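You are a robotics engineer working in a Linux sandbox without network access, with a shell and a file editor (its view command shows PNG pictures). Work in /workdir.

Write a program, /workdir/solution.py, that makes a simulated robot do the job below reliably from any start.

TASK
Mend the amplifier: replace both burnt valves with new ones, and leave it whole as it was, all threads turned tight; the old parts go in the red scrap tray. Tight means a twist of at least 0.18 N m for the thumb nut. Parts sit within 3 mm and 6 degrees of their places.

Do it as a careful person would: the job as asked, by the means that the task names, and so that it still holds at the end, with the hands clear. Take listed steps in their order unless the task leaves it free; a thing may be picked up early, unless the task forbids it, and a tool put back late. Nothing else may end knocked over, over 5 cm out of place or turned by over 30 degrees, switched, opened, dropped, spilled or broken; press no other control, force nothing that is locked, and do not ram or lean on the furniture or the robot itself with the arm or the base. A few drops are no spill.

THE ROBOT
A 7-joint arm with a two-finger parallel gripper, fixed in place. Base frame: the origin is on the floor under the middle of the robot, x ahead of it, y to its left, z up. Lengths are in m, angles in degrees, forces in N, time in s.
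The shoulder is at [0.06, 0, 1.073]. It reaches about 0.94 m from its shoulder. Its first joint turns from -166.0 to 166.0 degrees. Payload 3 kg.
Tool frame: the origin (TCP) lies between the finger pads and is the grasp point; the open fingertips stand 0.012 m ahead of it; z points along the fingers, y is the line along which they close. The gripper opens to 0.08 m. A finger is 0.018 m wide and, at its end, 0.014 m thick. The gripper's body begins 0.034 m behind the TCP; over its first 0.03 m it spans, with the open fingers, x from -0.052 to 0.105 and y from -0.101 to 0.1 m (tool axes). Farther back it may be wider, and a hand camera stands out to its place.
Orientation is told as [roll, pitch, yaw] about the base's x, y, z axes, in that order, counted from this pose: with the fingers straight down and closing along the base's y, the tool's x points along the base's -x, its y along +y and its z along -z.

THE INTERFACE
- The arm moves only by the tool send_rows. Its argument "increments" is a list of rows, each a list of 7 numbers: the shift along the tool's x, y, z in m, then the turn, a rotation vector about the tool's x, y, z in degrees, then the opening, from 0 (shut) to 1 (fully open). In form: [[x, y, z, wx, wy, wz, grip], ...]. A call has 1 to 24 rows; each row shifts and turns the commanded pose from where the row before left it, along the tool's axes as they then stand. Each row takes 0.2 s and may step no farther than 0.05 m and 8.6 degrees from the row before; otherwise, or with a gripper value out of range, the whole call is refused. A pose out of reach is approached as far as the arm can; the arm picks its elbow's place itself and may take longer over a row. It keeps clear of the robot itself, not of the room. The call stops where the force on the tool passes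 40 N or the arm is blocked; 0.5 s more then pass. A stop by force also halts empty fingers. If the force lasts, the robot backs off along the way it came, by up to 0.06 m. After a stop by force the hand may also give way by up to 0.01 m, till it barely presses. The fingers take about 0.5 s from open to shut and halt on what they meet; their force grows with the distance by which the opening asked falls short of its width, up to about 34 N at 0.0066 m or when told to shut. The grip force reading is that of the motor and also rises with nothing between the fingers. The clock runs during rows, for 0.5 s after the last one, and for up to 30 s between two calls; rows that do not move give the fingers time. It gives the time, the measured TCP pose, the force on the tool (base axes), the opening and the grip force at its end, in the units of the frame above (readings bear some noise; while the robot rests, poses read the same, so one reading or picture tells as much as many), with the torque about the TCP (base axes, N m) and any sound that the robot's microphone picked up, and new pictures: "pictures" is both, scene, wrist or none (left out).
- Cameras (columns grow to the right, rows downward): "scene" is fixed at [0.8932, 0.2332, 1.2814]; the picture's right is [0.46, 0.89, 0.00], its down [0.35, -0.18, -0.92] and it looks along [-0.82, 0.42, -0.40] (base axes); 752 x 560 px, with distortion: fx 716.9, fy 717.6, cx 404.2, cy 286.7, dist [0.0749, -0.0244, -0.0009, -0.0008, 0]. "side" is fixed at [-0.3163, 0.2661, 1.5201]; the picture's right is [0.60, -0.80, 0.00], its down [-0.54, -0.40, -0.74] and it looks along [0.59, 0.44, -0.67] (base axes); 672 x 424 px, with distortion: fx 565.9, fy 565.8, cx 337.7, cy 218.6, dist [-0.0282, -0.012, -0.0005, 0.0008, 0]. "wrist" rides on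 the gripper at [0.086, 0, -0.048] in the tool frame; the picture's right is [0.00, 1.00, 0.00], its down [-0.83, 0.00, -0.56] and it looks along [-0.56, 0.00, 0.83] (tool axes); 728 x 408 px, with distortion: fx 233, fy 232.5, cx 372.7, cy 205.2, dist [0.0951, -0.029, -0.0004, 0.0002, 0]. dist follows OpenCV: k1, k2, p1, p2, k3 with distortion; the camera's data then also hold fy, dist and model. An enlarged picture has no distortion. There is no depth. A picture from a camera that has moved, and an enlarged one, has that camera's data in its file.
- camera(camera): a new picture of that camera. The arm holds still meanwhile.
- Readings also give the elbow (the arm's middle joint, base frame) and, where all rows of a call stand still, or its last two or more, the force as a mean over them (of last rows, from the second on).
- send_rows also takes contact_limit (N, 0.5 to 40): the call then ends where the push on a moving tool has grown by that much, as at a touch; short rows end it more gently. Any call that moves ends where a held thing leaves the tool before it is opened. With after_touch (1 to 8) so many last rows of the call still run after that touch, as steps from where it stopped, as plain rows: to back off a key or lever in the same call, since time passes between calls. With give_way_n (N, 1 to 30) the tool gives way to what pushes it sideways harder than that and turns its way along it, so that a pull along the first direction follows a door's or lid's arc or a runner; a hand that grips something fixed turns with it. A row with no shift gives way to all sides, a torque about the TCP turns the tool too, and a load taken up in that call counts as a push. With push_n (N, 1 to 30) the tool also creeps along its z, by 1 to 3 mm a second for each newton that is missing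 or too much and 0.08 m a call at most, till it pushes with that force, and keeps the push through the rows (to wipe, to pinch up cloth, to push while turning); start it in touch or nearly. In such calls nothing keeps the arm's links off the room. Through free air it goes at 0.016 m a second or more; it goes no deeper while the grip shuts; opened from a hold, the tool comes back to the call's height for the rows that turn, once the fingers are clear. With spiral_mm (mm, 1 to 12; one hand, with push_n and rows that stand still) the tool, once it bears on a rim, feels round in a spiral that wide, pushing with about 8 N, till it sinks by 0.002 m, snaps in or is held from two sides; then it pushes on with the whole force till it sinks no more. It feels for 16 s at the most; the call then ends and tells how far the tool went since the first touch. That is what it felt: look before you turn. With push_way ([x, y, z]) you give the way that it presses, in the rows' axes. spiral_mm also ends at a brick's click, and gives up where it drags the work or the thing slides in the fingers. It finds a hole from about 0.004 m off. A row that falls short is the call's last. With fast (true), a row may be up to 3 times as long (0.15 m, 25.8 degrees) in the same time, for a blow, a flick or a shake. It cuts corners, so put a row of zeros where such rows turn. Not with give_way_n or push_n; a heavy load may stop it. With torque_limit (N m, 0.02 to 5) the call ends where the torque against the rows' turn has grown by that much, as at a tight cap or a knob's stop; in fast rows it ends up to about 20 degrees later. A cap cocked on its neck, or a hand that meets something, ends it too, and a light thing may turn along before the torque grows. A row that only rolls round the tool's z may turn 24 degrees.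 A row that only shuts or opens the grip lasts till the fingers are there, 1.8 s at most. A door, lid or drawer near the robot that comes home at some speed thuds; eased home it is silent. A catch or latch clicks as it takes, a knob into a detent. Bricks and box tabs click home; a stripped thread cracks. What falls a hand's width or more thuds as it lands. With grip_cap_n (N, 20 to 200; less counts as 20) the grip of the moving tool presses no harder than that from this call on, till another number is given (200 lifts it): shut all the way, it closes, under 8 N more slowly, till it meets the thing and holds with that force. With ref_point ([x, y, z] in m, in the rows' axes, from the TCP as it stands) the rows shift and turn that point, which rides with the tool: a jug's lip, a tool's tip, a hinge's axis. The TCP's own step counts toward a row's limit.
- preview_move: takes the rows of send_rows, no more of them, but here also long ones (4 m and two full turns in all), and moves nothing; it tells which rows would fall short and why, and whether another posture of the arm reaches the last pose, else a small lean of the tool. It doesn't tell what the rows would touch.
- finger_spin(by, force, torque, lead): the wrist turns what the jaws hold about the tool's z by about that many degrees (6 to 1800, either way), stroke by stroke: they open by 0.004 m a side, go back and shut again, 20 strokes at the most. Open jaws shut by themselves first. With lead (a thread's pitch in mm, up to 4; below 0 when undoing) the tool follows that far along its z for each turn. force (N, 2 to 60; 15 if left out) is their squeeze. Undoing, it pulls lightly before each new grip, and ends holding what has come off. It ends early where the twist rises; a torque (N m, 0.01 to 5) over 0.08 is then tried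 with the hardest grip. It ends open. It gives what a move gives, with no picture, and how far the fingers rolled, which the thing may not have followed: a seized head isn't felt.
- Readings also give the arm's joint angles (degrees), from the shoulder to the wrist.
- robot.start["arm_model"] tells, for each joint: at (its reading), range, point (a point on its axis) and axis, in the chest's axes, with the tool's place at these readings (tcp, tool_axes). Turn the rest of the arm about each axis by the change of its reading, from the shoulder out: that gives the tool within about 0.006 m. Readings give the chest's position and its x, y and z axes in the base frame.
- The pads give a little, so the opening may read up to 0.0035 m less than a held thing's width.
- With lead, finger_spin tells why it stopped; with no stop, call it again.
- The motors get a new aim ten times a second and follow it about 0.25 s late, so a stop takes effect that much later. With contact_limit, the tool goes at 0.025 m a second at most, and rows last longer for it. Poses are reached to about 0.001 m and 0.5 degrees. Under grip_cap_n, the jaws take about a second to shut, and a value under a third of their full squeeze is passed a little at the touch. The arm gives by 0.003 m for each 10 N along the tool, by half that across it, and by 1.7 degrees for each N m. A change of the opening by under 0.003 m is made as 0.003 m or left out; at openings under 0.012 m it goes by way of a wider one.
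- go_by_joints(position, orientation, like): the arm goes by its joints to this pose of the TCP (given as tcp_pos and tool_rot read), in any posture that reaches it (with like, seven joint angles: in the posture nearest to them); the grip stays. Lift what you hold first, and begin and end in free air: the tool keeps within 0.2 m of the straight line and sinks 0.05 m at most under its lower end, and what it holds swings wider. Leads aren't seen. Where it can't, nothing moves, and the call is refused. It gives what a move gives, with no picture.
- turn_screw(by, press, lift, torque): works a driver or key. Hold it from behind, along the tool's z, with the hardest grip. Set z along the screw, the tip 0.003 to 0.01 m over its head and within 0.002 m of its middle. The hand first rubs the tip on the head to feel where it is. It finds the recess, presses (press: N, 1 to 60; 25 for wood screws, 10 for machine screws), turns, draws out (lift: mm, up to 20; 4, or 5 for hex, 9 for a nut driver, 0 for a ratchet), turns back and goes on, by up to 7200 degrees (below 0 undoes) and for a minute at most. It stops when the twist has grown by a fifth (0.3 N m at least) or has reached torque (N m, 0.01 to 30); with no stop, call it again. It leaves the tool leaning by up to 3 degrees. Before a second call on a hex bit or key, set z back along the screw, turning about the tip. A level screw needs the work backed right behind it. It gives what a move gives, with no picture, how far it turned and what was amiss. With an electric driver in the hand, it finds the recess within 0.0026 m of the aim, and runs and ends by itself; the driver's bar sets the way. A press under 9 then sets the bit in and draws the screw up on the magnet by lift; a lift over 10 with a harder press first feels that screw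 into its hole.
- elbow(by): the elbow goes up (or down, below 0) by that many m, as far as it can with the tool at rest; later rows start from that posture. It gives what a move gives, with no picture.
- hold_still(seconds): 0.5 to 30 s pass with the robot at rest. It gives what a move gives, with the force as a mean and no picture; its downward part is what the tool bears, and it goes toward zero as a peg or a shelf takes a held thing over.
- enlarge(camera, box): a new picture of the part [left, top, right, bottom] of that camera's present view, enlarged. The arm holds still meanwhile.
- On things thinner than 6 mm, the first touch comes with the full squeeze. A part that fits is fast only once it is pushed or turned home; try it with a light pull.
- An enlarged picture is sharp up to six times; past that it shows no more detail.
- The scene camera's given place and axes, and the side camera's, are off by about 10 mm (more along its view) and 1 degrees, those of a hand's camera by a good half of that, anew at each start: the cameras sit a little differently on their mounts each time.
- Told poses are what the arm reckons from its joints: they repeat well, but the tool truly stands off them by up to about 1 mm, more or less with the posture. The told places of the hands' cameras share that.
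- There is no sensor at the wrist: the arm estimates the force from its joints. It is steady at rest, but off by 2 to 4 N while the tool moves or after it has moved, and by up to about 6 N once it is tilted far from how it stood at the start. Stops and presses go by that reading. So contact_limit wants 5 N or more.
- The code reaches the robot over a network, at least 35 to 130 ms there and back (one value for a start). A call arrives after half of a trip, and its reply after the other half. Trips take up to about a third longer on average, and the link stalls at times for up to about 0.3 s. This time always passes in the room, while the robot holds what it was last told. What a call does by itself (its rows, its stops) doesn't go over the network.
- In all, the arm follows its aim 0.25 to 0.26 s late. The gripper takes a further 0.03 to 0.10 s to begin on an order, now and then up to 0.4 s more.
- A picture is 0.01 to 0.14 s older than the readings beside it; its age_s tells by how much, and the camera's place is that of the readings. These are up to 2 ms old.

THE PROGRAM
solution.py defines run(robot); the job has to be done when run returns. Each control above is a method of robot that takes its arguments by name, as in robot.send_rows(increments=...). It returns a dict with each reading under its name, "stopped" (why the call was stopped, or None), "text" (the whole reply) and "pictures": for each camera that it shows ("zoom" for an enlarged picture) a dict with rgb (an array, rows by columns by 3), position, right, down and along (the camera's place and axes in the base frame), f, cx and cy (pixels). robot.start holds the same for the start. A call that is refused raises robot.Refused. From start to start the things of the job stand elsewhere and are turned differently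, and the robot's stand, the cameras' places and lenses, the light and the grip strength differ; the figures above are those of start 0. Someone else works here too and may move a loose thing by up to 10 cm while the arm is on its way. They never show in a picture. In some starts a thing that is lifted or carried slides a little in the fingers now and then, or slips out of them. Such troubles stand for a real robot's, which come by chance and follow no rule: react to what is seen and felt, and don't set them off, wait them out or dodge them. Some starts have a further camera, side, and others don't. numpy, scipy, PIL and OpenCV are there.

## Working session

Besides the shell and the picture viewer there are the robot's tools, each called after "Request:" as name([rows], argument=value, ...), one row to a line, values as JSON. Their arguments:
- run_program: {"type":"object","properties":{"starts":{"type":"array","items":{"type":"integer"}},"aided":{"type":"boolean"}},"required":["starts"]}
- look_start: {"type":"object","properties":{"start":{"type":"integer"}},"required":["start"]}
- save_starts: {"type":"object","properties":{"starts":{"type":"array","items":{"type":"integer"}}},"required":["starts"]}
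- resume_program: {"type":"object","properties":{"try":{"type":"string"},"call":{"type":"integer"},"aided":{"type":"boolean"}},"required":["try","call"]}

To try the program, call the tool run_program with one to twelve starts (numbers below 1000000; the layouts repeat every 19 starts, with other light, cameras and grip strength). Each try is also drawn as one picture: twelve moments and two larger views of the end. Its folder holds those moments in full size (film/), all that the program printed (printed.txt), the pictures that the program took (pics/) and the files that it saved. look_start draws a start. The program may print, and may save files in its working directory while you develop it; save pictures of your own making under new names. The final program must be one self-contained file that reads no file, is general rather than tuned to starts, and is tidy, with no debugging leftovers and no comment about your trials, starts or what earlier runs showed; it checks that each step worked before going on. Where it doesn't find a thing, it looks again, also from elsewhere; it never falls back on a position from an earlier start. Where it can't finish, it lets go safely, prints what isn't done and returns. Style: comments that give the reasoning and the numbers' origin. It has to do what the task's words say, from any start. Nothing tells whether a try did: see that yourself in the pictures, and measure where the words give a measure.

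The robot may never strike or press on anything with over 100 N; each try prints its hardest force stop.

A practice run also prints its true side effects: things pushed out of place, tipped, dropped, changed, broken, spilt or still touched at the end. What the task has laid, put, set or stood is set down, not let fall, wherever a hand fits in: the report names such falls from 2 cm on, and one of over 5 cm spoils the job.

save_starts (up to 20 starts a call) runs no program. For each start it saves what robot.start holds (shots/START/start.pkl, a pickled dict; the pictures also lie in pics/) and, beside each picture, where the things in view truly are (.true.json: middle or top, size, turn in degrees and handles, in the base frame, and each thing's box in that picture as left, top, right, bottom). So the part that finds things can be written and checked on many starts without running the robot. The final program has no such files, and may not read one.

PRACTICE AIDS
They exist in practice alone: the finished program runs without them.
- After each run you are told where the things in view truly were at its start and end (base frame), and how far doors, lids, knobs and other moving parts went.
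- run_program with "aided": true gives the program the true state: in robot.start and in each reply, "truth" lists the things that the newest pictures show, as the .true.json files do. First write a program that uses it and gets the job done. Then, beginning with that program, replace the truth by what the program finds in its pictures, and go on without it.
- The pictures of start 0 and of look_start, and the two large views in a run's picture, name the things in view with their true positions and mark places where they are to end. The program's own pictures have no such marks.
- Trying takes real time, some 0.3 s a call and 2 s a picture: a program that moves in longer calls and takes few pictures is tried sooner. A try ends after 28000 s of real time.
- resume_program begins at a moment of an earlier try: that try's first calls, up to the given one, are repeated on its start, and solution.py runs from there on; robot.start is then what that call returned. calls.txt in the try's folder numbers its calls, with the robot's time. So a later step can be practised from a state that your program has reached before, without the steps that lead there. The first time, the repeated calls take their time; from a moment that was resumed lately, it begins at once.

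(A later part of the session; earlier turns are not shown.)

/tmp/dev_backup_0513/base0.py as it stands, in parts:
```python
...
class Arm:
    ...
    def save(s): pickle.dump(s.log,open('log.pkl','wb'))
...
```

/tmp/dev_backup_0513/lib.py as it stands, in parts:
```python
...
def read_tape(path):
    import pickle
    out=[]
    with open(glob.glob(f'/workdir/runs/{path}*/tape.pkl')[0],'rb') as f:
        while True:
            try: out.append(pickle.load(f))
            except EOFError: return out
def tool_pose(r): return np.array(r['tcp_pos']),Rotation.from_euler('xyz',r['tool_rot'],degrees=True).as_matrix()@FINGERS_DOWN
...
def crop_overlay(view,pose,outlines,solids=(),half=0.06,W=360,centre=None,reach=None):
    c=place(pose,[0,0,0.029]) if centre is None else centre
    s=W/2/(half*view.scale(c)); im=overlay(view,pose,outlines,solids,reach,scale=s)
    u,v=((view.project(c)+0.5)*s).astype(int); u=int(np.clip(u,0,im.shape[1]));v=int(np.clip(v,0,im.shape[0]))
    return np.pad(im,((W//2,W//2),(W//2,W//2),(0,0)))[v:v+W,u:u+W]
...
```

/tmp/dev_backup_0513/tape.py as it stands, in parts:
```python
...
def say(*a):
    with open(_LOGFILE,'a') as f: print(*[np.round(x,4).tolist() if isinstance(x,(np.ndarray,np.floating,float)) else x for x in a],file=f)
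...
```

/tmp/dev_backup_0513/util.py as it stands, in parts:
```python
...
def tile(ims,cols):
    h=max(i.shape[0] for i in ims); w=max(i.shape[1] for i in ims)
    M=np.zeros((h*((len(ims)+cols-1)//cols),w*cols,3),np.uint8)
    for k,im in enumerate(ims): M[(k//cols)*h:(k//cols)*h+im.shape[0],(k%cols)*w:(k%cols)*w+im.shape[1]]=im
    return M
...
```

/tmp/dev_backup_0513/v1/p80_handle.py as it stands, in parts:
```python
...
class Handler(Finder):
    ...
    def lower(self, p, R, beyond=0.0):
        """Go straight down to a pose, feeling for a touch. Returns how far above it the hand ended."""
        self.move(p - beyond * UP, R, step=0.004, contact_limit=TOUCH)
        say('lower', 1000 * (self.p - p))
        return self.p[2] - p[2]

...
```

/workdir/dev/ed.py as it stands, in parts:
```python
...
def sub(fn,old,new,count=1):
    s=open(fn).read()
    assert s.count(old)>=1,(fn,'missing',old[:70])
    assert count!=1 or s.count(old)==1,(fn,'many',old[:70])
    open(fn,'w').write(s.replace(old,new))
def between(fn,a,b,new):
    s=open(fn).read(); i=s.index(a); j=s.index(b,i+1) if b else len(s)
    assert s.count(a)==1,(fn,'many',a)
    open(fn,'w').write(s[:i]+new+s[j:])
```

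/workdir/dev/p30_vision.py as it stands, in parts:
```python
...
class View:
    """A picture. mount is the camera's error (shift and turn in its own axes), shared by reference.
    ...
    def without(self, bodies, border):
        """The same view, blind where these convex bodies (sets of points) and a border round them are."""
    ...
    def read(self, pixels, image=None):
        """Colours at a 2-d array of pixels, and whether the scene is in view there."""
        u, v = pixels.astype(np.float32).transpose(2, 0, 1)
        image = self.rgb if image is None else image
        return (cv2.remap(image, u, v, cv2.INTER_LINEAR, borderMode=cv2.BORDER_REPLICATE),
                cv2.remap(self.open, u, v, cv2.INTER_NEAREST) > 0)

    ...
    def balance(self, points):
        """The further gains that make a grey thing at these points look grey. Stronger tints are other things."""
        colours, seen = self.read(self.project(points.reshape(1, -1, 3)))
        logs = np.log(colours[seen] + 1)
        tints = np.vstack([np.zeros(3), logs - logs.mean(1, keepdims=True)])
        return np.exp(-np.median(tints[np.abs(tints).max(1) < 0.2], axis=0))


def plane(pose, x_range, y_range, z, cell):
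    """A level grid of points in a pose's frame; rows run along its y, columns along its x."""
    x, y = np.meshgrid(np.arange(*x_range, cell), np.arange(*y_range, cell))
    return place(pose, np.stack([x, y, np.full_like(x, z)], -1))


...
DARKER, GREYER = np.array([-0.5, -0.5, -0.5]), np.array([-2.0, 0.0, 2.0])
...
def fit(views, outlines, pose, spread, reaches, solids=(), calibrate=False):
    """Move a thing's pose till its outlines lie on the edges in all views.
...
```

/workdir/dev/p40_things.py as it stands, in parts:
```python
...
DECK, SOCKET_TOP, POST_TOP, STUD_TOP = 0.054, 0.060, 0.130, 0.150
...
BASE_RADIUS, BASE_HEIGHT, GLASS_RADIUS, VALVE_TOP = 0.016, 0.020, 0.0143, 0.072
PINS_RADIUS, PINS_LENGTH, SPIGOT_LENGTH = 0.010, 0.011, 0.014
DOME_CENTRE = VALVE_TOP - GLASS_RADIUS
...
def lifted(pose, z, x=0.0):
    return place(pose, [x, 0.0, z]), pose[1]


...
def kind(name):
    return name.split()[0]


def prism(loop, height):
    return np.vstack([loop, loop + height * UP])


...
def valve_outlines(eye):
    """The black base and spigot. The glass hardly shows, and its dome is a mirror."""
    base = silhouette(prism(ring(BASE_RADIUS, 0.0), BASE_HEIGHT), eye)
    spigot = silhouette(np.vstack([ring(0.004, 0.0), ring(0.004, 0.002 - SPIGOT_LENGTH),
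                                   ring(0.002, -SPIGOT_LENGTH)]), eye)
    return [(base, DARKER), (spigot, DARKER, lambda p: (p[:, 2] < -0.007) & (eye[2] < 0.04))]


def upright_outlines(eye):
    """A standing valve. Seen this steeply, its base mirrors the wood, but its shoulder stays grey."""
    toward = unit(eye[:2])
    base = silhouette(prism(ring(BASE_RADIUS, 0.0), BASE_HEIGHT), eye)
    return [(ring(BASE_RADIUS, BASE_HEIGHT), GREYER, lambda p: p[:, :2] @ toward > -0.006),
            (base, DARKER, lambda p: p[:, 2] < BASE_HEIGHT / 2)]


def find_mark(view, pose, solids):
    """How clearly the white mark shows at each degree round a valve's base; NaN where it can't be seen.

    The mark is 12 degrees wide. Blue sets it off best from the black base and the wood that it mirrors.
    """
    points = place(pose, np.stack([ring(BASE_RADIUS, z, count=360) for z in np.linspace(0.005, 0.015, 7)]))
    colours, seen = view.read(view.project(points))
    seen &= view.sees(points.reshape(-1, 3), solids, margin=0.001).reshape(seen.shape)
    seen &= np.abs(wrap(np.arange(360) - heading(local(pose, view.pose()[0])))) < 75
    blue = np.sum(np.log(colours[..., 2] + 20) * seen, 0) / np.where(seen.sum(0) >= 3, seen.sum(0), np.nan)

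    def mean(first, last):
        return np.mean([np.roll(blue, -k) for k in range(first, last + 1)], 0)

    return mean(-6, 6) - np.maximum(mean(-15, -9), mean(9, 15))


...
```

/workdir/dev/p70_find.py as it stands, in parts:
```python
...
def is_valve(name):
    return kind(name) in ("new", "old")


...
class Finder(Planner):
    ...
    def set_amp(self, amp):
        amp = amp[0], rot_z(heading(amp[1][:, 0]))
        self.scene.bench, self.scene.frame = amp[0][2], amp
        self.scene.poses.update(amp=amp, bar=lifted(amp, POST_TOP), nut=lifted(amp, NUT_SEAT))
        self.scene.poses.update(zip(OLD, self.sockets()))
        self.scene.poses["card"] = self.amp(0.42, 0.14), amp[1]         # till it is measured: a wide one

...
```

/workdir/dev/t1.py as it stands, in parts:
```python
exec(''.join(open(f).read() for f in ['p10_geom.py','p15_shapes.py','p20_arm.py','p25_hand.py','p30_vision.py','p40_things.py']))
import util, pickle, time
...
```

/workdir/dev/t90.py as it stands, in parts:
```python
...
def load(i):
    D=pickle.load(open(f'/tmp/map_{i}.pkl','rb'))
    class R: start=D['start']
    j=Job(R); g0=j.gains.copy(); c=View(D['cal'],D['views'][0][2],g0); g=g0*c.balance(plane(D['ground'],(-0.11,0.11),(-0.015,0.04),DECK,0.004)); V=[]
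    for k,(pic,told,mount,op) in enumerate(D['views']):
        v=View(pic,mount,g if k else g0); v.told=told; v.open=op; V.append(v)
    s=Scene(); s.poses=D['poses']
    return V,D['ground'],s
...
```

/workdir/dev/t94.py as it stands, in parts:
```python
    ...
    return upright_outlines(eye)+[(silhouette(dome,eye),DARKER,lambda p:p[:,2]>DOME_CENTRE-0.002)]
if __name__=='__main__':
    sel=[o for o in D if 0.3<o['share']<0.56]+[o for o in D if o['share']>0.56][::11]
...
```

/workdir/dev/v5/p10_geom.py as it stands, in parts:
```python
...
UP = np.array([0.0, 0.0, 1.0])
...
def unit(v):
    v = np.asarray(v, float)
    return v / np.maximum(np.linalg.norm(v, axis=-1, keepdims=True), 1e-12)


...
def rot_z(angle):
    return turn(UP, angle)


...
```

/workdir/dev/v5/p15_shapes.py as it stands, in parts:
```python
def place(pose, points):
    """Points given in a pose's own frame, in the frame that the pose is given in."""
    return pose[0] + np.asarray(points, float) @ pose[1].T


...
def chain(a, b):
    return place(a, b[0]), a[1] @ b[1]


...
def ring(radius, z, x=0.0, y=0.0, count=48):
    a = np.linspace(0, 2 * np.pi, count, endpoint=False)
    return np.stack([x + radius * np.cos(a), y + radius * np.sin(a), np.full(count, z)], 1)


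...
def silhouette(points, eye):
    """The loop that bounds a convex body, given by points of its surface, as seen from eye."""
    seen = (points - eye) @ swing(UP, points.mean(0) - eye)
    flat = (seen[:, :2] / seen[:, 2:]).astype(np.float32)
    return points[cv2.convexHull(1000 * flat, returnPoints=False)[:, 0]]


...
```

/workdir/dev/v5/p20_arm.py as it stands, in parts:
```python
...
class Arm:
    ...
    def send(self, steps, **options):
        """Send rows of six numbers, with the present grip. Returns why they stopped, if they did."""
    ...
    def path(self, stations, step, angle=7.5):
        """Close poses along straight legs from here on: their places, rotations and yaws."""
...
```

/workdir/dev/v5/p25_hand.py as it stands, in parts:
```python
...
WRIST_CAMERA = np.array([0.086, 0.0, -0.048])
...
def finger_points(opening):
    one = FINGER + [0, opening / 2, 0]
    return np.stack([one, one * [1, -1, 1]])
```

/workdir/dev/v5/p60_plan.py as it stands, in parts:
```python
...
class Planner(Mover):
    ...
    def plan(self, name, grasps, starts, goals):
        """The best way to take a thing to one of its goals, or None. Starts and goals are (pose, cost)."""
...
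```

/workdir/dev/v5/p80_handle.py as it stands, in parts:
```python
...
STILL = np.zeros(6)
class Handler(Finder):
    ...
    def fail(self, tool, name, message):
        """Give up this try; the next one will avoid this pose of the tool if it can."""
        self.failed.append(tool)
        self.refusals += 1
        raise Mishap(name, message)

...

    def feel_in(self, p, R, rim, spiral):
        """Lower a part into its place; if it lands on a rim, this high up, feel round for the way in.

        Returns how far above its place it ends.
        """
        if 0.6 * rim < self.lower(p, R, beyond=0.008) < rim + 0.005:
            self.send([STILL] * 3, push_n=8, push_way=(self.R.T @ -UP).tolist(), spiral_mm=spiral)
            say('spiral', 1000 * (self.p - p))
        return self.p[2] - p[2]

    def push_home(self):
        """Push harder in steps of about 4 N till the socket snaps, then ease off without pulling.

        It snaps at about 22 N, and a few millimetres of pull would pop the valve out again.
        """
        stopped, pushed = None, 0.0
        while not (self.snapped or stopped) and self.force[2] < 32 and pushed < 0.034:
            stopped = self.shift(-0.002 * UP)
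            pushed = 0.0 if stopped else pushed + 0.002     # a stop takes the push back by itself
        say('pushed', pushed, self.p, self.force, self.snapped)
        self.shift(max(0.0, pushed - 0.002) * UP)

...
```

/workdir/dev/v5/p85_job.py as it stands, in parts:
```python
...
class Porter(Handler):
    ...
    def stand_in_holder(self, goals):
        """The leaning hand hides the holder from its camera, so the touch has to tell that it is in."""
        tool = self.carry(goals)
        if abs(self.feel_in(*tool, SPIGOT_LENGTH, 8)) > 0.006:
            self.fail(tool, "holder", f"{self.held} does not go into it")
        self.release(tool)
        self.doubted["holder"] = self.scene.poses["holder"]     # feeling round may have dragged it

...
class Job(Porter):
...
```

```bash
cd /workdir/dev; cat build.sh; cat p20_arm.py | sed -n 85,156p; cat > /tmp/e.py <<'E'
from ed import *
between('p40_things.py','def upright_outlines(','def find_mark(','''def upright_outlines(eye):
    """A standing valve. Seen this steeply, its base mirrors the wood, but its shoulder stays grey."""
    toward = unit(eye[:2])
    base = silhouette(prism(ring(BASE_RADIUS, 0.0), BASE_HEIGHT), eye)
    dome = np.vstack([ring(GLASS_RADIUS * np.cos(a), DOME_CENTRE + GLASS_RADIUS * np.sin(a))
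                      for a in np.radians(range(-40, 90, 8))])
    return [(ring(BASE_RADIUS, BASE_HEIGHT), GREYER, lambda p: p[:, :2] @ toward > -0.006),
            (base, DARKER, lambda p: p[:, 2] < BASE_HEIGHT / 2),
            (silhouette(dome, eye), None, lambda p: p[:, 2] > DOME_CENTRE)]


''')
between('p80_handle.py','    def feel_in(','    def push_home(','''    def feel_round(self, spiral):
        """Seek a hole under the held thing, this many mm round. Tells whether it ended up in one."""
        stopped = self.send([STILL] * 3, push_n=8, push_way=(self.R.T @ -UP).tolist(), spiral_mm=spiral)
        say('spiral', stopped)
        return "held from two sides" in (stopped or "")

    def feel_in(self, p, R, rim, spiral):
        """Lower a part into its place; if it lands on a rim, this high up, feel round for the way in.

        Returns how far above its place it ends.
        """
        if 0.6 * rim < self.lower(p, R, beyond=0.008) < rim + 0.005:
            self.feel_round(spiral)
        return self.p[2] - p[2]

''')
sub('p85_job.py','''        if abs(self.feel_in(*tool, SPIGOT_LENGTH, 8)) > 0.006:
            self.fail(tool, "holder", f"{self.held} does not go into it")
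''','''        height = self.feel_in(*tool, SPIGOT_LENGTH, 8)
        # A valve that has slid down in the fingers ends higher. Its spigot finds the hole first, then its pins.
        if not (abs(height) < 0.006 or 0 < height < 0.04 and self.feel_round(8) and self.feel_round(8)):
            self.fail(tool, "holder", f"{self.held} does not go into it")
''')
E
PYTHONPATH=. python3 /tmp/e.py; ./build.sh main.py 043_start310 233
```

```text
#!/bin/bash
# build.sh MAIN [run call]: development build
cd /workdir/dev
cat p[0-8][0-9]_*.py $1 tape.py > ../solution.py
if [ -n "$2" ]; then echo "RESUME=('$(basename $(ls -d ../runs/$2*))',$3)" >> ../solution.py; fi
python3 -m py_compile ../solution.py && wc -l ../solution.py
        return track, np.maximum(0, beyond - max(beyond[0], 3.0)) / 5 + np.maximum(0, swing - 9.0) / 2


FULL_OPENING = 0.08


class Arm:
    def __init__(self, robot):
        self.robot = robot
        self.kin = Kinematics(robot.start)
        self.asked_opening = robot.start["opening"]
        self.note(robot.start)

    def note(self, reply):
        self.reply = reply
        self.p = np.array(reply["tcp_pos"], float)
        self.R = Rotation.from_euler("xyz", reply["tool_rot"], degrees=True).as_matrix() @ FINGERS_DOWN
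        self.q = np.array(reply["joint angles"], float)
        self.force = np.array(reply["wrist_force"], float)
        self.opening = reply["opening"]
        return reply

    def send(self, steps, **options):
        """Send rows of six numbers, with the present grip. Returns why they stopped, if they did."""
        rows = [[*map(float, step), float(np.clip(self.asked_opening / FULL_OPENING, 0, 1))] for step in steps]
        for first in range(0, len(rows), 24):
            reply = self.note(self.robot.send_rows(increments=rows[first:first + 24], **options))
            if "out of reach" in reply["text"] or "robot's body" in (reply["stopped"] or ""):
                return "out of reach"
            if reply["stopped"]:
                return reply["stopped"]
        return None

    def set_opening(self, opening, **options):
        self.asked_opening = opening
        return self.send([np.zeros(6)], **options)

    def station(self, p, R, q):
        """A pose as seven numbers that can be blended: place, lean, and the yaw as the wrist is wound."""
        lean, twist = lean_and_twist(R)
        return np.array([*p, *lean, wrap(twist, self.kin.azimuth(p) - q[6] - q[4] * np.cos(np.radians(q[5])))])

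    def here(self):
        return self.station(self.p, self.R, self.q)

    def path(self, stations, step, angle=7.5):
        """Close poses along straight legs from here on: their places, rotations and yaws."""
        blend = [self.here()]
        for station in stations:
            leg = station - blend[-1]
            count = max(np.linalg.norm(leg[:3]) / step, (np.linalg.norm(leg[3:6]) + abs(leg[6])) / angle)
            blend += list(np.linspace(blend[-1], station, int(np.ceil(count)) + 1)[1:])
        blend = np.array(blend)
        return blend[:, :3], from_rotvec(blend[:, 3:6]) @ down(blend[:, 6]), blend[:, 6]

    def pass_through(self, p, R, **options):
        """Move through close poses, of which the first is the present one."""
        steps = [[*R[k].T @ (p[k + 1] - p[k]), *rotvec(R[k].T @ R[k + 1])] for k in range(len(p) - 1)]
        return self.send(steps, **options)

    def go(self, stations, step, **options):
        return self.pass_through(*self.path(stations, step)[:2], **options)

    def move(self, p, R=None, step=0.035, **options):
        """A short, straight move."""
        return self.go([self.station(p, self.R if R is None else R, self.q)], step, **options)

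    def shift(self, by, step=0.002, **options):
        """Shift the commanded pose (base axes). Unlike move, this keeps up a push or a pull."""
        count = int(max(1, np.ceil(np.linalg.norm(by) / step - 1e-6)))
        return self.send([np.concatenate([self.R.T @ by / count, np.zeros(3)])] * count, **options)

2660 ../solution.py
```

Request:
resume_program(try="043_start310", call=233)

```text
start 310: the program ran to its end; ended at 1123 s after 165 calls; force stops 0; side effects: none; picture: runs/044_start310/film.png
truly, at the start (base frame, m): retainer bar middle [0.244, 0.583, 0.874], turned -45.0 degrees; power valve middle [0.444, 0.376, 0.755], turned -141.0 degrees; power valve middle [0.6, 0.408, 0.755], turned 115.0 degrees; thumb nut middle [0.244, 0.583, 0.885], turned -45.0 degrees; burnt valve middle [0.217, 0.61, 0.829], turned -45.0 degrees; burnt valve middle [0.271, 0.556, 0.829], turned -45.0 degrees; red scrap tray top [0.372, 0.292, 0.744], turned 137.0 degrees; switch nut middle [0.489, 0.127, 0.758], turned -45.0 degrees; switch washer middle [0.453, 0.164, 0.756], turned -45.0 degrees; switch tip middle [0.52, 0.096, 0.756], turned -45.0 degrees; small pickup ring middle [0.521, 0.168, 0.757], turned 45.0 degrees; large pickup ring middle [0.569, 0.216, 0.757], turned 45.0 degrees; parts board middle [0.578, 0.224, 0.749], turned -45.0 degrees; scrap tray middle [0.372, 0.292, 0.756], turned -43.0 degrees; bridge pickup middle [0.619, 0.265, 0.761], turned 45.0 degrees
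truly, at the end (base frame, m): retainer bar middle [0.245, 0.583, 0.874], turned -45.0 degrees; power valve middle [0.271, 0.556, 0.829], turned -46.0 degrees; power valve middle [0.217, 0.61, 0.829], turned -45.0 degrees; thumb nut middle [0.244, 0.583, 0.885], turned -87.0 degrees; burnt valve middle [0.338, 0.281, 0.76], turned -142.0 degrees; burnt valve middle [0.378, 0.24, 0.766], turned 94.0 degrees; red scrap tray top [0.366, 0.281, 0.744], turned 133.0 degrees; scrap tray middle [0.366, 0.281, 0.756], turned -47.0 degrees; switch washer middle [0.453, 0.164, 0.756], turned -45.0 degrees; small pickup ring middle [0.521, 0.168, 0.757], turned 45.0 degrees; switch nut middle [0.489, 0.127, 0.758], turned -45.0 degrees; valve holder middle [0.475, 0.424, 0.752], turned -44.0 degrees; large pickup ring middle [0.569, 0.216, 0.757], turned 45.0 degrees; parts board middle [0.578, 0.224, 0.749], turned -45.0 degrees; switch tip middle [0.52, 0.096, 0.756], turned -45.0 degrees; bridge pickup middle [0.619, 0.265, 0.761], turned 45.0 degrees
amp: new 1 does not snap into its socket
holder: new 1 does not go into it
holder: new 1 does not go into it
bar: it does not seem to be where it was
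The amplifier is mended.
```

```bash
cd /workdir/dev; W=220 ./lg 044_start310 232 300 | head -70
```

```text
#234 send_r 23r contact=6.0 t660 [0.499,0.4011,0.8352] [0,-10,90] F [-2,1,0] Tz 0.17 o 0.027 31 q [46,27,-3,122,21,26,-66] stopped in row 10: TOUCH
@234 lower [-0.5292,-0.5528,27.7303]
#236 send_r 18r contact=6.0 t662 [0.4991,0.4022,0.8352] [0,-10,90] F [-1,0,0] Tz 0.22 o 0.027 31 q [46,27,-4,122,20,26,-65] stopped in row 5: TOUCH
@236 lower [-0.4292,0.5472,27.7303]
@237 spiral None
@237 MISHAP holder: new 1 does not go into it
@242 examine holder 0.9784 [276.6546,53.2704,7.8543] -179.3639
#245 send_r 23r contact=6.0 t690 [0.452,0.4498,0.8442] [0,-10,121] F [-1,1,0] Tz 0.18 o 0.027 31 q [42,27,6,119,13,32,-85] stopped in row 6: TOUCH
@245 lower [-0.4992,0.1096,36.9728]
#247 send_r 22r contact=6.0 t692 [0.4532,0.4498,0.8442] [0,-10,120] F [-1,0,-1] Tz 0.2 o 0.027 31 q [42,27,6,119,14,32,-85] stopped in row 5: TOUCH
@247 lower [0.7008,0.1096,36.9728]
@248 spiral None
@248 MISHAP holder: new 1 does not go into it
@252 examine holder 0.9923 [276.5032,51.6656,7.7407] -178.6287
#255 send_r 24r contact=6.0 t730 [0.5374,0.4189,0.8455] [0,0,45] F [0,-2,0] Tz 0.29 o 0.027 31 q [48,33,-7,108,6,40,-7] stopped in row 24: TOUCH
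@255 lower [0.0,-0.4,94.1313]
#257 send_r 24r contact=6.0 t733 [0.5377,0.419,0.8455] [0,0,45] F [0,-2,0] Tz 0.19 o 0.027 32 q [48,33,-7,108,6,40,-8] stopped in row 6: TOUCH
@257 lower [0.3,-0.3,94.1313]
@263 examine new 1 0.1954 [331.9197,88.621,91.367] -135.1657
@265 spot new 1 0.7124 [321.6879,141.336,16.0]
@271 examine new 1 0.7357 [322.1176,132.592,15.4281] 74.2974
@271 PLAN new 1 9.3976 [-1.9696,0.0,9.6527] [0.9848,0.0,0.1736] 32.0 goal [29.4835,-145.6995,15.6762]
@274 confirm new 1 0.3786 [-0.4473,0.2558,0.0117] 0.1945
@275 lower [0.779,0.5615,-0.1438]
#281 send_r 24r contact=6.0 t780 [0.1665,0.4782,0.7572] [0,8,75] F [1,-1,0] Tz 0.37 o 0.0307 31 q [68,30,8,131,-9,27,8] stopped in row 22: TOUCH
@281 lower [0.1798,-0.4143,-0.4885]
@289 examine new 1 0.7068 [26.2163,-146.3353,15.6527] -58.2101
@289 PLAN new 1 5.3617 [-1.8794,0.0,49.684] [0.9397,0.0,-0.342] 28.6 goal [242.5184,50.8506,52.7448]
@292 confirm new 1 0.458 [-0.043,0.1535,-0.0358] -0.1437
@293 lower [0.2578,-1.0432,0.3301]
#299 send_r 23r contact=6.0 t827 [0.453,0.4459,0.8128] [0,70,-44] F [-3,2,1] Tz 0.33 o 0.0278 31 q [53,50,-26,99,81,95,29] stopped in row 22: TOUCH
@299 lower [0.6839,-1.1531,0.0027]
```

```bash
cd /workdir/dev; cat > t97.py <<'E'
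"""collect the pictures of held valves at the hover"""
from lib import *
import re,os
out=[]
for d in sorted(glob.glob('/workdir/runs/0*_start*')):
    run=os.path.basename(d)
    if int(run[:3])<35 or not os.path.exists(d+'/tape.pkl'): continue
    log=open(d+'/log.txt').read()
    if run[:3]=='044': log=open('/workdir/runs/043_start310/log.txt').read().split('#234 ')[0]+'#234 '+log.split('#234 ')[1]
    m=re.findall(r'calibrate (\[[^\]]*\]) (\S+) \S+ (\[[^\]]*\])',log)
    if not m: continue
    t=read_tape(run)
    if len(t)<30 or run[:3] in('037','038'): continue
    class R: start=t[0][2]
    j=Job(R); j.mount[:]=eval(m[-1][2]); j.set_amp((np.array(eval(m[-1][0])),rot_z(float(m[-1][1])))); f=j.scene.frame
    def view(n):
        last=[r for name,k,r in t[:n] if name not in('camera','enlarge')][-1]
        v=View(list(t[n][2]['pictures'].values())[0],j.mount,j.gains); T=tool_pose(last); v.told=place(T,WRIST_CAMERA),v.told[1]
        return v.without(place(T,finger_points(last['opening'])),0.002),T,last['opening']
    ns=[n for n,(name,k,r) in enumerate(t) if name in('camera','enlarge')]
    j.gains*=view(ns[1])[0].balance(plane(f, (-0.11, 0.11), (-0.015, 0.04), DECK, 0.004))
    n=0; plan=None; grip=None
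    for l in log.split('\n'):
        if l.startswith('#'):
            n=int(l[1:].split()[0])
            if 'grip_ca' in l: grip=tool_pose(t[n][2])
            if 'enlarge' in l and plan and grip and t[n-1][0] not in ('enlarge','camera') and 0.02<t[n-1][2]['opening'] and t[n-1][2]['grasp_force']>15 and not(run[:3]=='044' and n<234):
                if t[n+1][0]=='enlarge' or t[n+1][1].get('contact_limit'):
                    v,T,o=view(n)
                    out.append(dict(run=run,n=n,name=plan[0],p=plan[1],z=plan[2],width=plan[3],grip=grip,tool=T,opening=o,amp=f,view=(v.picture,v.told,v.mount.copy(),v.open),gains=j.gains.copy()))
        e=re.match(r'PLAN (\w+(?: \d)?) \S+ (\[[^\]]*\]) (\[[^\]]*\]) (\S+)',l)
        if e: plan=(e[1],np.array(eval(e[2]))/1000,np.array(eval(e[3])),float(e[4])/1000); grip=None
pickle.dump(out,open('/tmp/held.pkl','wb'))
import collections; print(collections.Counter((kind(o['name']),abs(o['z'][2])>0.7) for o in out))
print([(o['run'],o['n'],o['name']) for o in out if o['run'].endswith('310')])
E
python3 t97.py; W=700 C=2 ./pv 044_start310 233 244 254 93
```

```text
Counter({('new', np.False_): 115, ('bar', np.True_): 105, ('new', np.True_): 73, ('nut', np.True_): 65, ('old', np.True_): 62, ('holder', np.True_): 17})
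[('043_start310', 62, 'nut'), ('043_start310', 77, 'bar'), ('043_start310', 92, 'old 0'), ('043_start310', 105, 'old 1'), ('043_start310', 121, 'new 0'), ('043_start310', 139, 'new 0'), ('043_start310', 159, 'new 0'), ('043_start310', 183, 'new 1'), ('043_start310', 201, 'new 1'), ('043_start310', 222, 'new 1'), ('043_start310', 233, 'new 1'), ('043_start310', 243, 'new 1'), ('043_start310', 251, 'new 1'), ('043_start310', 278, 'new 1'), ('043_start310', 296, 'new 1'), ('044_start310', 244, 'new 1'), ('044_start310', 252, 'new 1'), ('044_start310', 280, 'new 1'), ('044_start310', 298, 'new 1'), ('044_start310', 319, 'new 1'), ('044_start310', 350, 'bar'), ('044_start310', 369, 'nut')]Traceback (most recent call last):
  File "/workdir/dev/./pv", line 4, in <module>
    pics(sys.argv[1],[int(a) for a in sys.argv[2:]],int(os.environ.get('W',480)),int(os.environ.get('C',3)))
    ~~~~^^^^^^^^^^^^^^^^^^^^^^^^^^^^^^^^^^^^^^^^^^^^^^^^^^^^^^^^^^^^^^^^^^^^^^^^^^^^^^^^^^^^^^^^^^^^^^^^^^^^
  File "/workdir/dev/lib.py", line 84, in pics
    rgb=list(tape[n][2]['pictures'].values())[0]['rgb']; im=cv2.resize(rgb,(W,int(W*rgb.shape[0]/rgb.shape[1])),interpolation=cv2.INTER_AREA)
        ~~~~~~~~~~~~~~~~~~~~~~~~~~~~~~~~~~~~~^^^
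IndexError: list index out of range
```

View /workdir/pics/a.png

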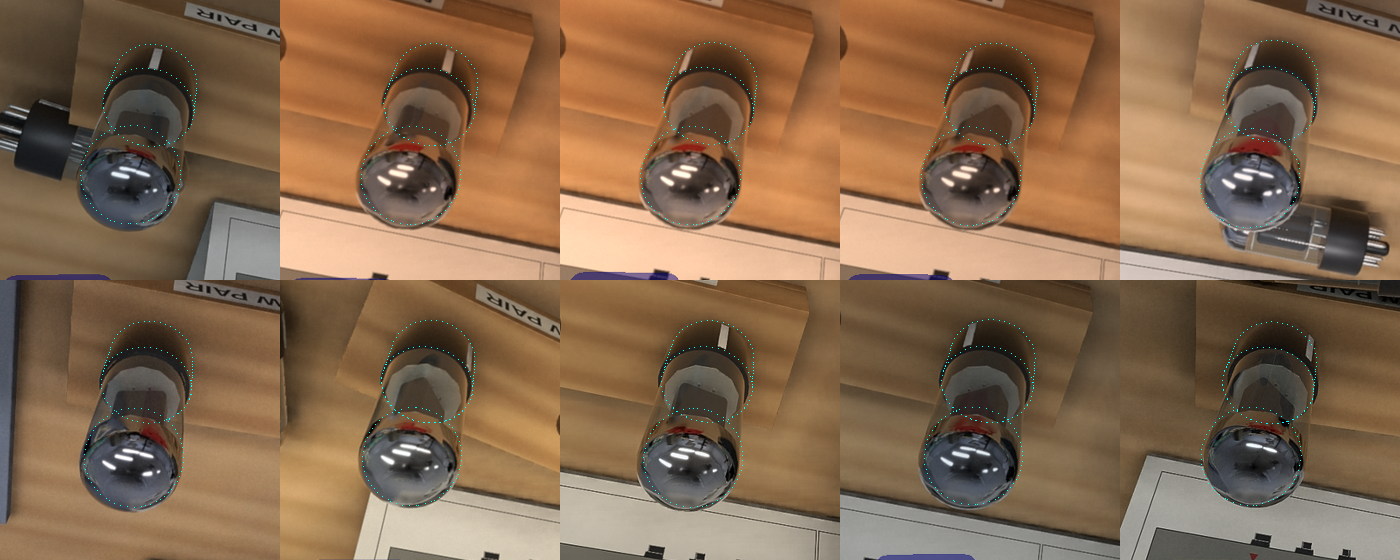

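```bash
cd /workdir/dev; cat > t98.py <<'E'
from lib import *
H=[o for o in pickle.load(open('/tmp/held.pkl','rb')) if is_valve(o['name']) and o['width']<0.05]
def hview(o):
    pic,told,mount,op=o['view']; v=View(pic,mount,o['gains']); v.told=told; v.open=op; return v
def nominal(o):
    zz=o['z'][2]; G=o['grip']; top=abs(zz)>0.7 and abs(o['p'][0])<1e-4 and o['p'][2]>0.043 and np.abs((G[1]@[np.sqrt(1-zz*zz),0,zz])[2])+np.abs((G[1]@[-np.sqrt(1-zz*zz),0,zz])[2])>1.2
    cands=[np.array([s*np.sqrt(1-zz*zz),0,zz]) for s in(1,-1)]
    axis=max(cands,key=lambda a:(G[1]@a)[2]) if top else min(cands,key=lambda a:abs((G[1]@a)[2]+0.035))
    x=np.cross([0,1,0],axis); x=x*np.sign(x[2]*o['z'][0]+1e-9)
    R=np.column_stack([x,np.cross(axis,x),axis])
    return chain(o['tool'],(-R@o['p'],R)),top
def whole(eye):
    dome=np.vstack([ring(GLASS_RADIUS*np.cos(a),DOME_CENTRE+GLASS_RADIUS*np.sin(a)) for a in np.radians(range(-40,90,8))])
    return valve_outlines(eye)+[(ring(BASE_RADIUS,BASE_HEIGHT),None),(silhouette(dome,eye),None,lambda p:p[:,2]>DOME_CENTRE)]
if __name__=='__main__':
    ims=[]
    for o in [o for o in H if o['run'].endswith('310')][:15]:
        pose,top=nominal(o); im=crop_overlay(hview(o),pose,whole,half=0.055,W=300,centre=place(pose,[0,0,0.03])).copy(); cv2.putText(im,f"{o['run'][:3]} {o['n']}",(4,18),0,0.6,(0,255,0),2); ims.append(im)
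    util.save('/workdir/pics/a.png',util.tile(ims,5))
E
python3 t98.py
```

```text
(no output)
```

View /workdir/pics/a.png

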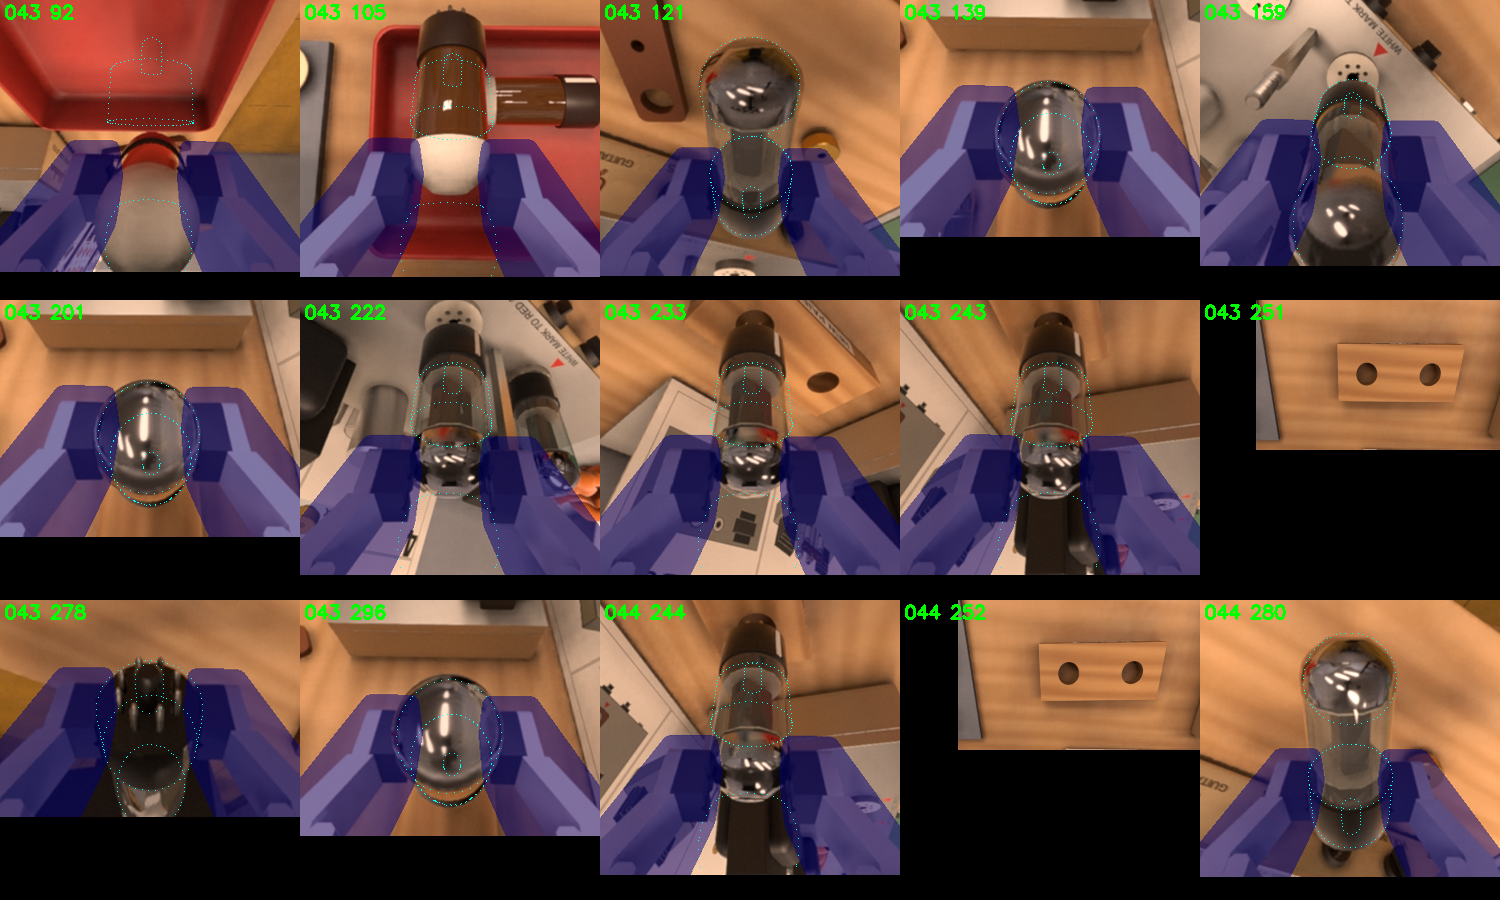

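```bash
cd /workdir/dev; cat > t99.py <<'E'
from t98 import *
def nominal2(o):
    zz=o['z'][2]; G=o['grip']; top=G[0][2]>o['amp'][0][2]+0.045
    cands=[np.array([s*np.sqrt(1-zz*zz),0,zz]) for s in(1,-1)]
    axis=max(cands,key=lambda a:(G[1]@a)[2]) if top else min(cands,key=lambda a:abs((G[1]@a)[2]+0.035))
    x=np.cross([0,1,0],axis); x=x*np.sign(x[2]*o['z'][0]+1e-9)
    R=np.column_stack([x,np.cross(axis,x),axis])
    return chain(o['tool'],(-R@o['p'],R)),top
DOME=np.vstack([ring(GLASS_RADIUS*np.cos(a),DOME_CENTRE+GLASS_RADIUS*np.sin(a)) for a in np.radians(range(-90,90,8))])
def held_outlines(eye):
    return valve_outlines(eye)[:1]+[(silhouette(DOME,eye),None,lambda p:p[:,2]>DOME_CENTRE-0.003)]
if __name__=='__main__':
  part=int(sys.argv[1]); res=[]
  for o in H[part::2]:
    if o['n'] in (251,252) and o['run'].endswith('310'): continue
    pose,top=nominal2(o); v=hview(o)
    if pose[1][2,2]<0.9 and not top: continue
    S=np.arange(0,0.032,0.003)
    fits=[fit([v],held_outlines,lifted(pose,-s),[0.001,0.001,0.001,0.5,0.5,0.5],[0.002,0.001]) for s in S]
    sh=np.array([f[1] for f in fits]); k=sh.argmax()
    res.append((o['run'],o['n'],o['name'],top,o['z'][2],S[k],sh))
  pickle.dump(res,open(f'/tmp/res{part}.pkl','wb'))
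E
time ./mk t99.py 0 1; python3 - <<'E'
import pickle,numpy as np
R=pickle.load(open('/tmp/res0.pkl','rb'))+pickle.load(open('/tmp/res1.pkl','rb'))
print(len(R))
for r in sorted(R,key=lambda r:-(r[6].max()-r[6][:2].max()))[:24]: print(r[0],r[1],r[2],'top' if r[3] else 'side',round(r[4],2),round(1000*r[5]),' '.join('%2d'%(100*s) for s in r[6]))
for top in (True,False): print(top,np.percentile([r[6][0] for r in R if r[3]==top],[0,5,25,50,75]).round(2))
E
```

```text
194
043_start310 222 new 1 top -0.98 27 16 14 16 29 34 27 34 36 42 60 54
044_start310 244 new 1 top -0.98 30 20 21 34 39 33 41 36 42 50 50 56
043_start310 105 old 1 top -0.94 30 16 22 40 43 26 29 29 32 27 47 48
043_start310 233 new 1 top -0.98 27 25 18 15 31 38 38 34 32 33 48 43
043_start310 243 new 1 top -0.98 27 25 23 25 39 37 35 36 37 37 49 44
043_start308 211 new 0 side -0.34 6 57 48 73 65 71 58 55 42 44 41 43
035_start209 236 new 1 side -0.17 9 47 50 57 60 60 50 43 34 40 37 38
044_start310 319 new 1 top -0.98 6 29 28 36 22 27 21 24 20 23 27 17
039_start302 195 new 0 side -0.17 9 59 58 61 65 46 47 42 45 45 34 34
035_start207 198 new 0 side -0.17 9 65 67 68 72 59 49 45 40 45 43 38
036_start213 211 new 0 side -0.34 12 63 64 66 67 68 60 54 46 43 33 36
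043_start304 139 new 0 side -0.34 9 58 63 60 67 65 57 35 30 38 41 42
035_start200 192 new 1 side -0.17 30 30 15 25 25 25 26 23 29 27 25 33
036_start211 140 new 1 side -0.34 15 72 67 73 69 72 74 64 67 58 63 57
039_start307 138 new 0 side -0.34 6 71 64 72 69 58 61 56 54 49 44 43
036_start215 158 new 0 top -0.94 9 35 27 30 36 29 25 23 26 27 23 24
036_start212 159 new 0 top -0.94 6 60 67 68 60 57 49 41 37 32 31 25
039_start303 177 new 0 side -0.5 24 37 37 30 25 30 23 19 32 38 34 31
035_start202 92 old 0 top -0.87 9 38 34 32 39 28 19 25 24 21 19 21
039_start303 120 new 1 side -0.34 6 72 69 72 62 58 51 57 44 47 46 47
036_start214 138 new 1 side -0.34 9 55 56 56 57 44 49 46 43 37 35 30
035_start200 91 old 0 top -0.77 3 58 66 62 56 28 34 29 28 25 31 25
035_start200 155 new 0 top -0.98 0 76 73 43 44 28 28 31 25 19 27 20
035_start200 215 new 1 top -0.98 0 69 45 36 36 34 24 24 27 17 11 13
True [0.17 0.31 0.59 0.68 0.73]
False [0.3  0.38 0.56 0.65 0.73]
real	0m12.767s
user	0m21.268s
sys	0m0.932s
```

```bash
cd /workdir/dev; ALL=1 W=200 ./lg 044_start310 236 238;  ALL=1 W=200 ./lg 044_start310 247 249; python3 - <<'E'
from lib import *
t=read_tape('044_start310')
for n in (237,248): print(t[n][2]['text'][:900].replace('\n',' | ')); print()
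E
```

```text
#236 send_r 18r contact=6.0 t662 [0.4991,0.4022,0.8352] [0,-10,90] F [-1,0,0] Tz 0.22 o 0.027 31 q [46,27,-4,122,20,26,-65] stopped in row 5: TOUCH
@236 lower [-0.4292,0.5472,27.7303]
#237 send_r 3r push_n=8 push_wa=[0.17,0.002,0.985] spiral_=8 t679 [0.5032,0.405,0.8344] [0,-10,91] F [-5,0,6] Tz 0.09 o 0.027 31 q [44,28,-2,120,20,27,-66]  the tool went since the first touch: [0.003
@237 spiral None
@237 MISHAP holder: new 1 does not go into it
#238 send_r 4r t681 [0.5038,0.4035,0.8762] [0,-10,91] F [1,-1,0] Tz 0.03 o 0.027 31 q [45,22,-3,121,17,31,-63] 
#247 send_r 22r contact=6.0 t692 [0.4532,0.4498,0.8442] [0,-10,120] F [-1,0,-1] Tz 0.2 o 0.027 31 q [42,27,6,119,14,32,-85] stopped in row 5: TOUCH
@247 lower [0.7008,0.1096,36.9728]
#248 send_r 3r push_n=8 push_wa=[0.179,0.002,0.984] spiral_=8 t709 [0.4539,0.4446,0.8436] [0,-10,120] F [4,1,8] Tz 0.11 o 0.027 31 q [40,27,7,120,13,32,-84]  the tool went since the first touch: [0.00
@248 spiral None
@248 MISHAP holder: new 1 does not go into it
#249 send_r 8r t712 [0.458,0.4678,1.0169] [0,0,75] F [0,1,-2] Tz 0.14 o 0.027 30 q [52,14,-2,108,1,58,-26] 
time: 679.4 | tcp_pos: [0.5032, 0.405, 0.8344] | tool_rot: [0.4, -10.2, 91.0] | wrist_force: [-5.3, -0.2, 5.6] | mean force: [-0.66, -0.15, 7.06] | torque: [-0.07, 0.24, 0.09] | opening: 0.027 | grasp_force: 31.2 | joint angles: [43.7, 27.8, -1.7, 120.3, 19.5, 26.8, -65.8] | elbow: [0.221, 0.15, 1.314] | joints allow a turn about the tool's z of: [210.0, -190.0] | the tool went since the first touch: [0.0037, 0.003, -0.0008] | chest position: [-0.0003, -0.0002, 1.073] | chest axes: [[1.0, 0.0, 0.0002], [0.0, 1.0, 0.0001], [-0.0002, -0.0001, 1.0]]

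time: 709.3 | tcp_pos: [0.4539, 0.4446, 0.8436] | tool_rot: [0.1, -10.3, 119.9] | wrist_force: [3.7, 1.2, 7.8] | mean force: [-1.06, 0.49, 6.64] | torque: [0.4, -0.13, 0.11] | opening: 0.027 | grasp_force: 31.1 | joint angles: [40.1, 26.7, 7.2, 119.7, 12.7, 31.5, -84.2] | elbow: [0.2181, 0.1459, 1.319] | joints allow a turn about the tool's z of: [230.0, -170.0] | the tool went since the first touch: [0.0006, -0.0053, -0.0007] | chest position: [-0.0002, -0.0002, 1.073] | chest axes: [[1.0, 0.0, 0.0001], [0.0, 1.0, 0.0001], [-0.0001, -0.0001, 1.0]]
```

```bash
cd /workdir/dev; cat > t100.py <<'E'
from t99 import *
def v1(eye): return held_outlines(eye)
def v2(eye): return upright_outlines(eye)
def v3(eye):
    toward=unit(eye[:2])
    return held_outlines(eye)+[(ring(BASE_RADIUS,BASE_HEIGHT),None,lambda p:p[:,:2]@toward>0)]
def v4(eye):
    toward=unit(eye[:2]); a=upright_outlines(eye)
    return [(a[0][0],None,a[0][2]),a[1],a[2]]
S=np.arange(-0.027,0.032,0.003)
for key in sys.argv[1:]:
  O=eval(key); R=[]
  for o in H:
    if o['n'] in (251,252) and o['run'].endswith('310'): continue
    pose,top=nominal2(o); v=hview(o)
    if not top: continue
    fits=[fit([v],O,lifted(pose,-s),[0.0005,0.0005,0.0005,0.3,0.3,0.3],[0.0015,0.001]) for s in S]
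    R.append((o['run'],o['n'],o['name'],o['z'][2],np.array([f[1] for f in fits])))
  slid=lambda r:r[0].endswith('310') and r[1] in(105,222,233,243,244)
  gain=lambda r:r[4][9:].max()-r[4][9:11].max()
  print(key,'slid',[(round(gain(r),2),round(1000*S[9+r[4][9:].argmax()])) for r in R if slid(r)],'unslid worst',np.sort([gain(r) for r in R if not slid(r)])[-4:].round(2))
  for k in (3,5,7,9):
      g=np.array([(r[4][9-k:20-k].max()-r[4][9-k:11-k].max(),r[4][9-k:20-k].argmax()-k) for r in R if not slid(r)])
      print('   slide',3*k,'detected',np.mean(g[:,0]>0.12).round(2),'right',np.mean((g[:,0]>0.12)&(abs(g[:,1])<=1)).round(2))
E
time ./mk t100.py v1 v2 v3 v4 | sed 's/np.float64//g'
```

```text
v1 slid [((0.22), 27), ((0.43), 27), ((0.15), 30), ((0.24), 27), ((0.3), 27)] unslid worst [0.03 0.1  0.1  0.12]
   slide 9 detected 0.68 right 0.68
   slide 15 detected 0.86 right 0.83
   slide 21 detected 0.71 right 0.67
   slide 27 detected 0.89 right 0.8
v3 slid [((0.31), 27), ((0.44), 27), ((0.34), 27), ((0.29), 27), ((0.35), 27)] unslid worst [0.06 0.06 0.06 0.13]
   slide 9 detected 0.71 right 0.7
   slide 15 detected 0.82 right 0.79
   slide 21 detected 0.83 right 0.77
   slide 27 detected 0.93 right 0.84
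v2 slid [((0.23), 9), ((0.5), 27), ((0.3), 18), ((0.22), 18), ((0.23), 27)] unslid worst [0.06 0.06 0.07 0.07]
   slide 9 detected 0.65 right 0.65
   slide 15 detected 0.79 right 0.76
   slide 21 detected 0.7 right 0.65
   slide 27 detected 0.91 right 0.69
v4 slid [((0.49), 27), ((0.45), 27), ((0.41), 27), ((0.27), 27), ((0.32), 27)] unslid worst [0.09 0.11 0.12 0.19]
   slide 9 detected 0.73 right 0.73
   slide 15 detected 0.84 right 0.8
   slide 21 detected 0.78 right 0.73
   slide 27 detected 0.88 right 0.76
real	0m50.655s
user	1m36.260s
sys	0m1.507s
```

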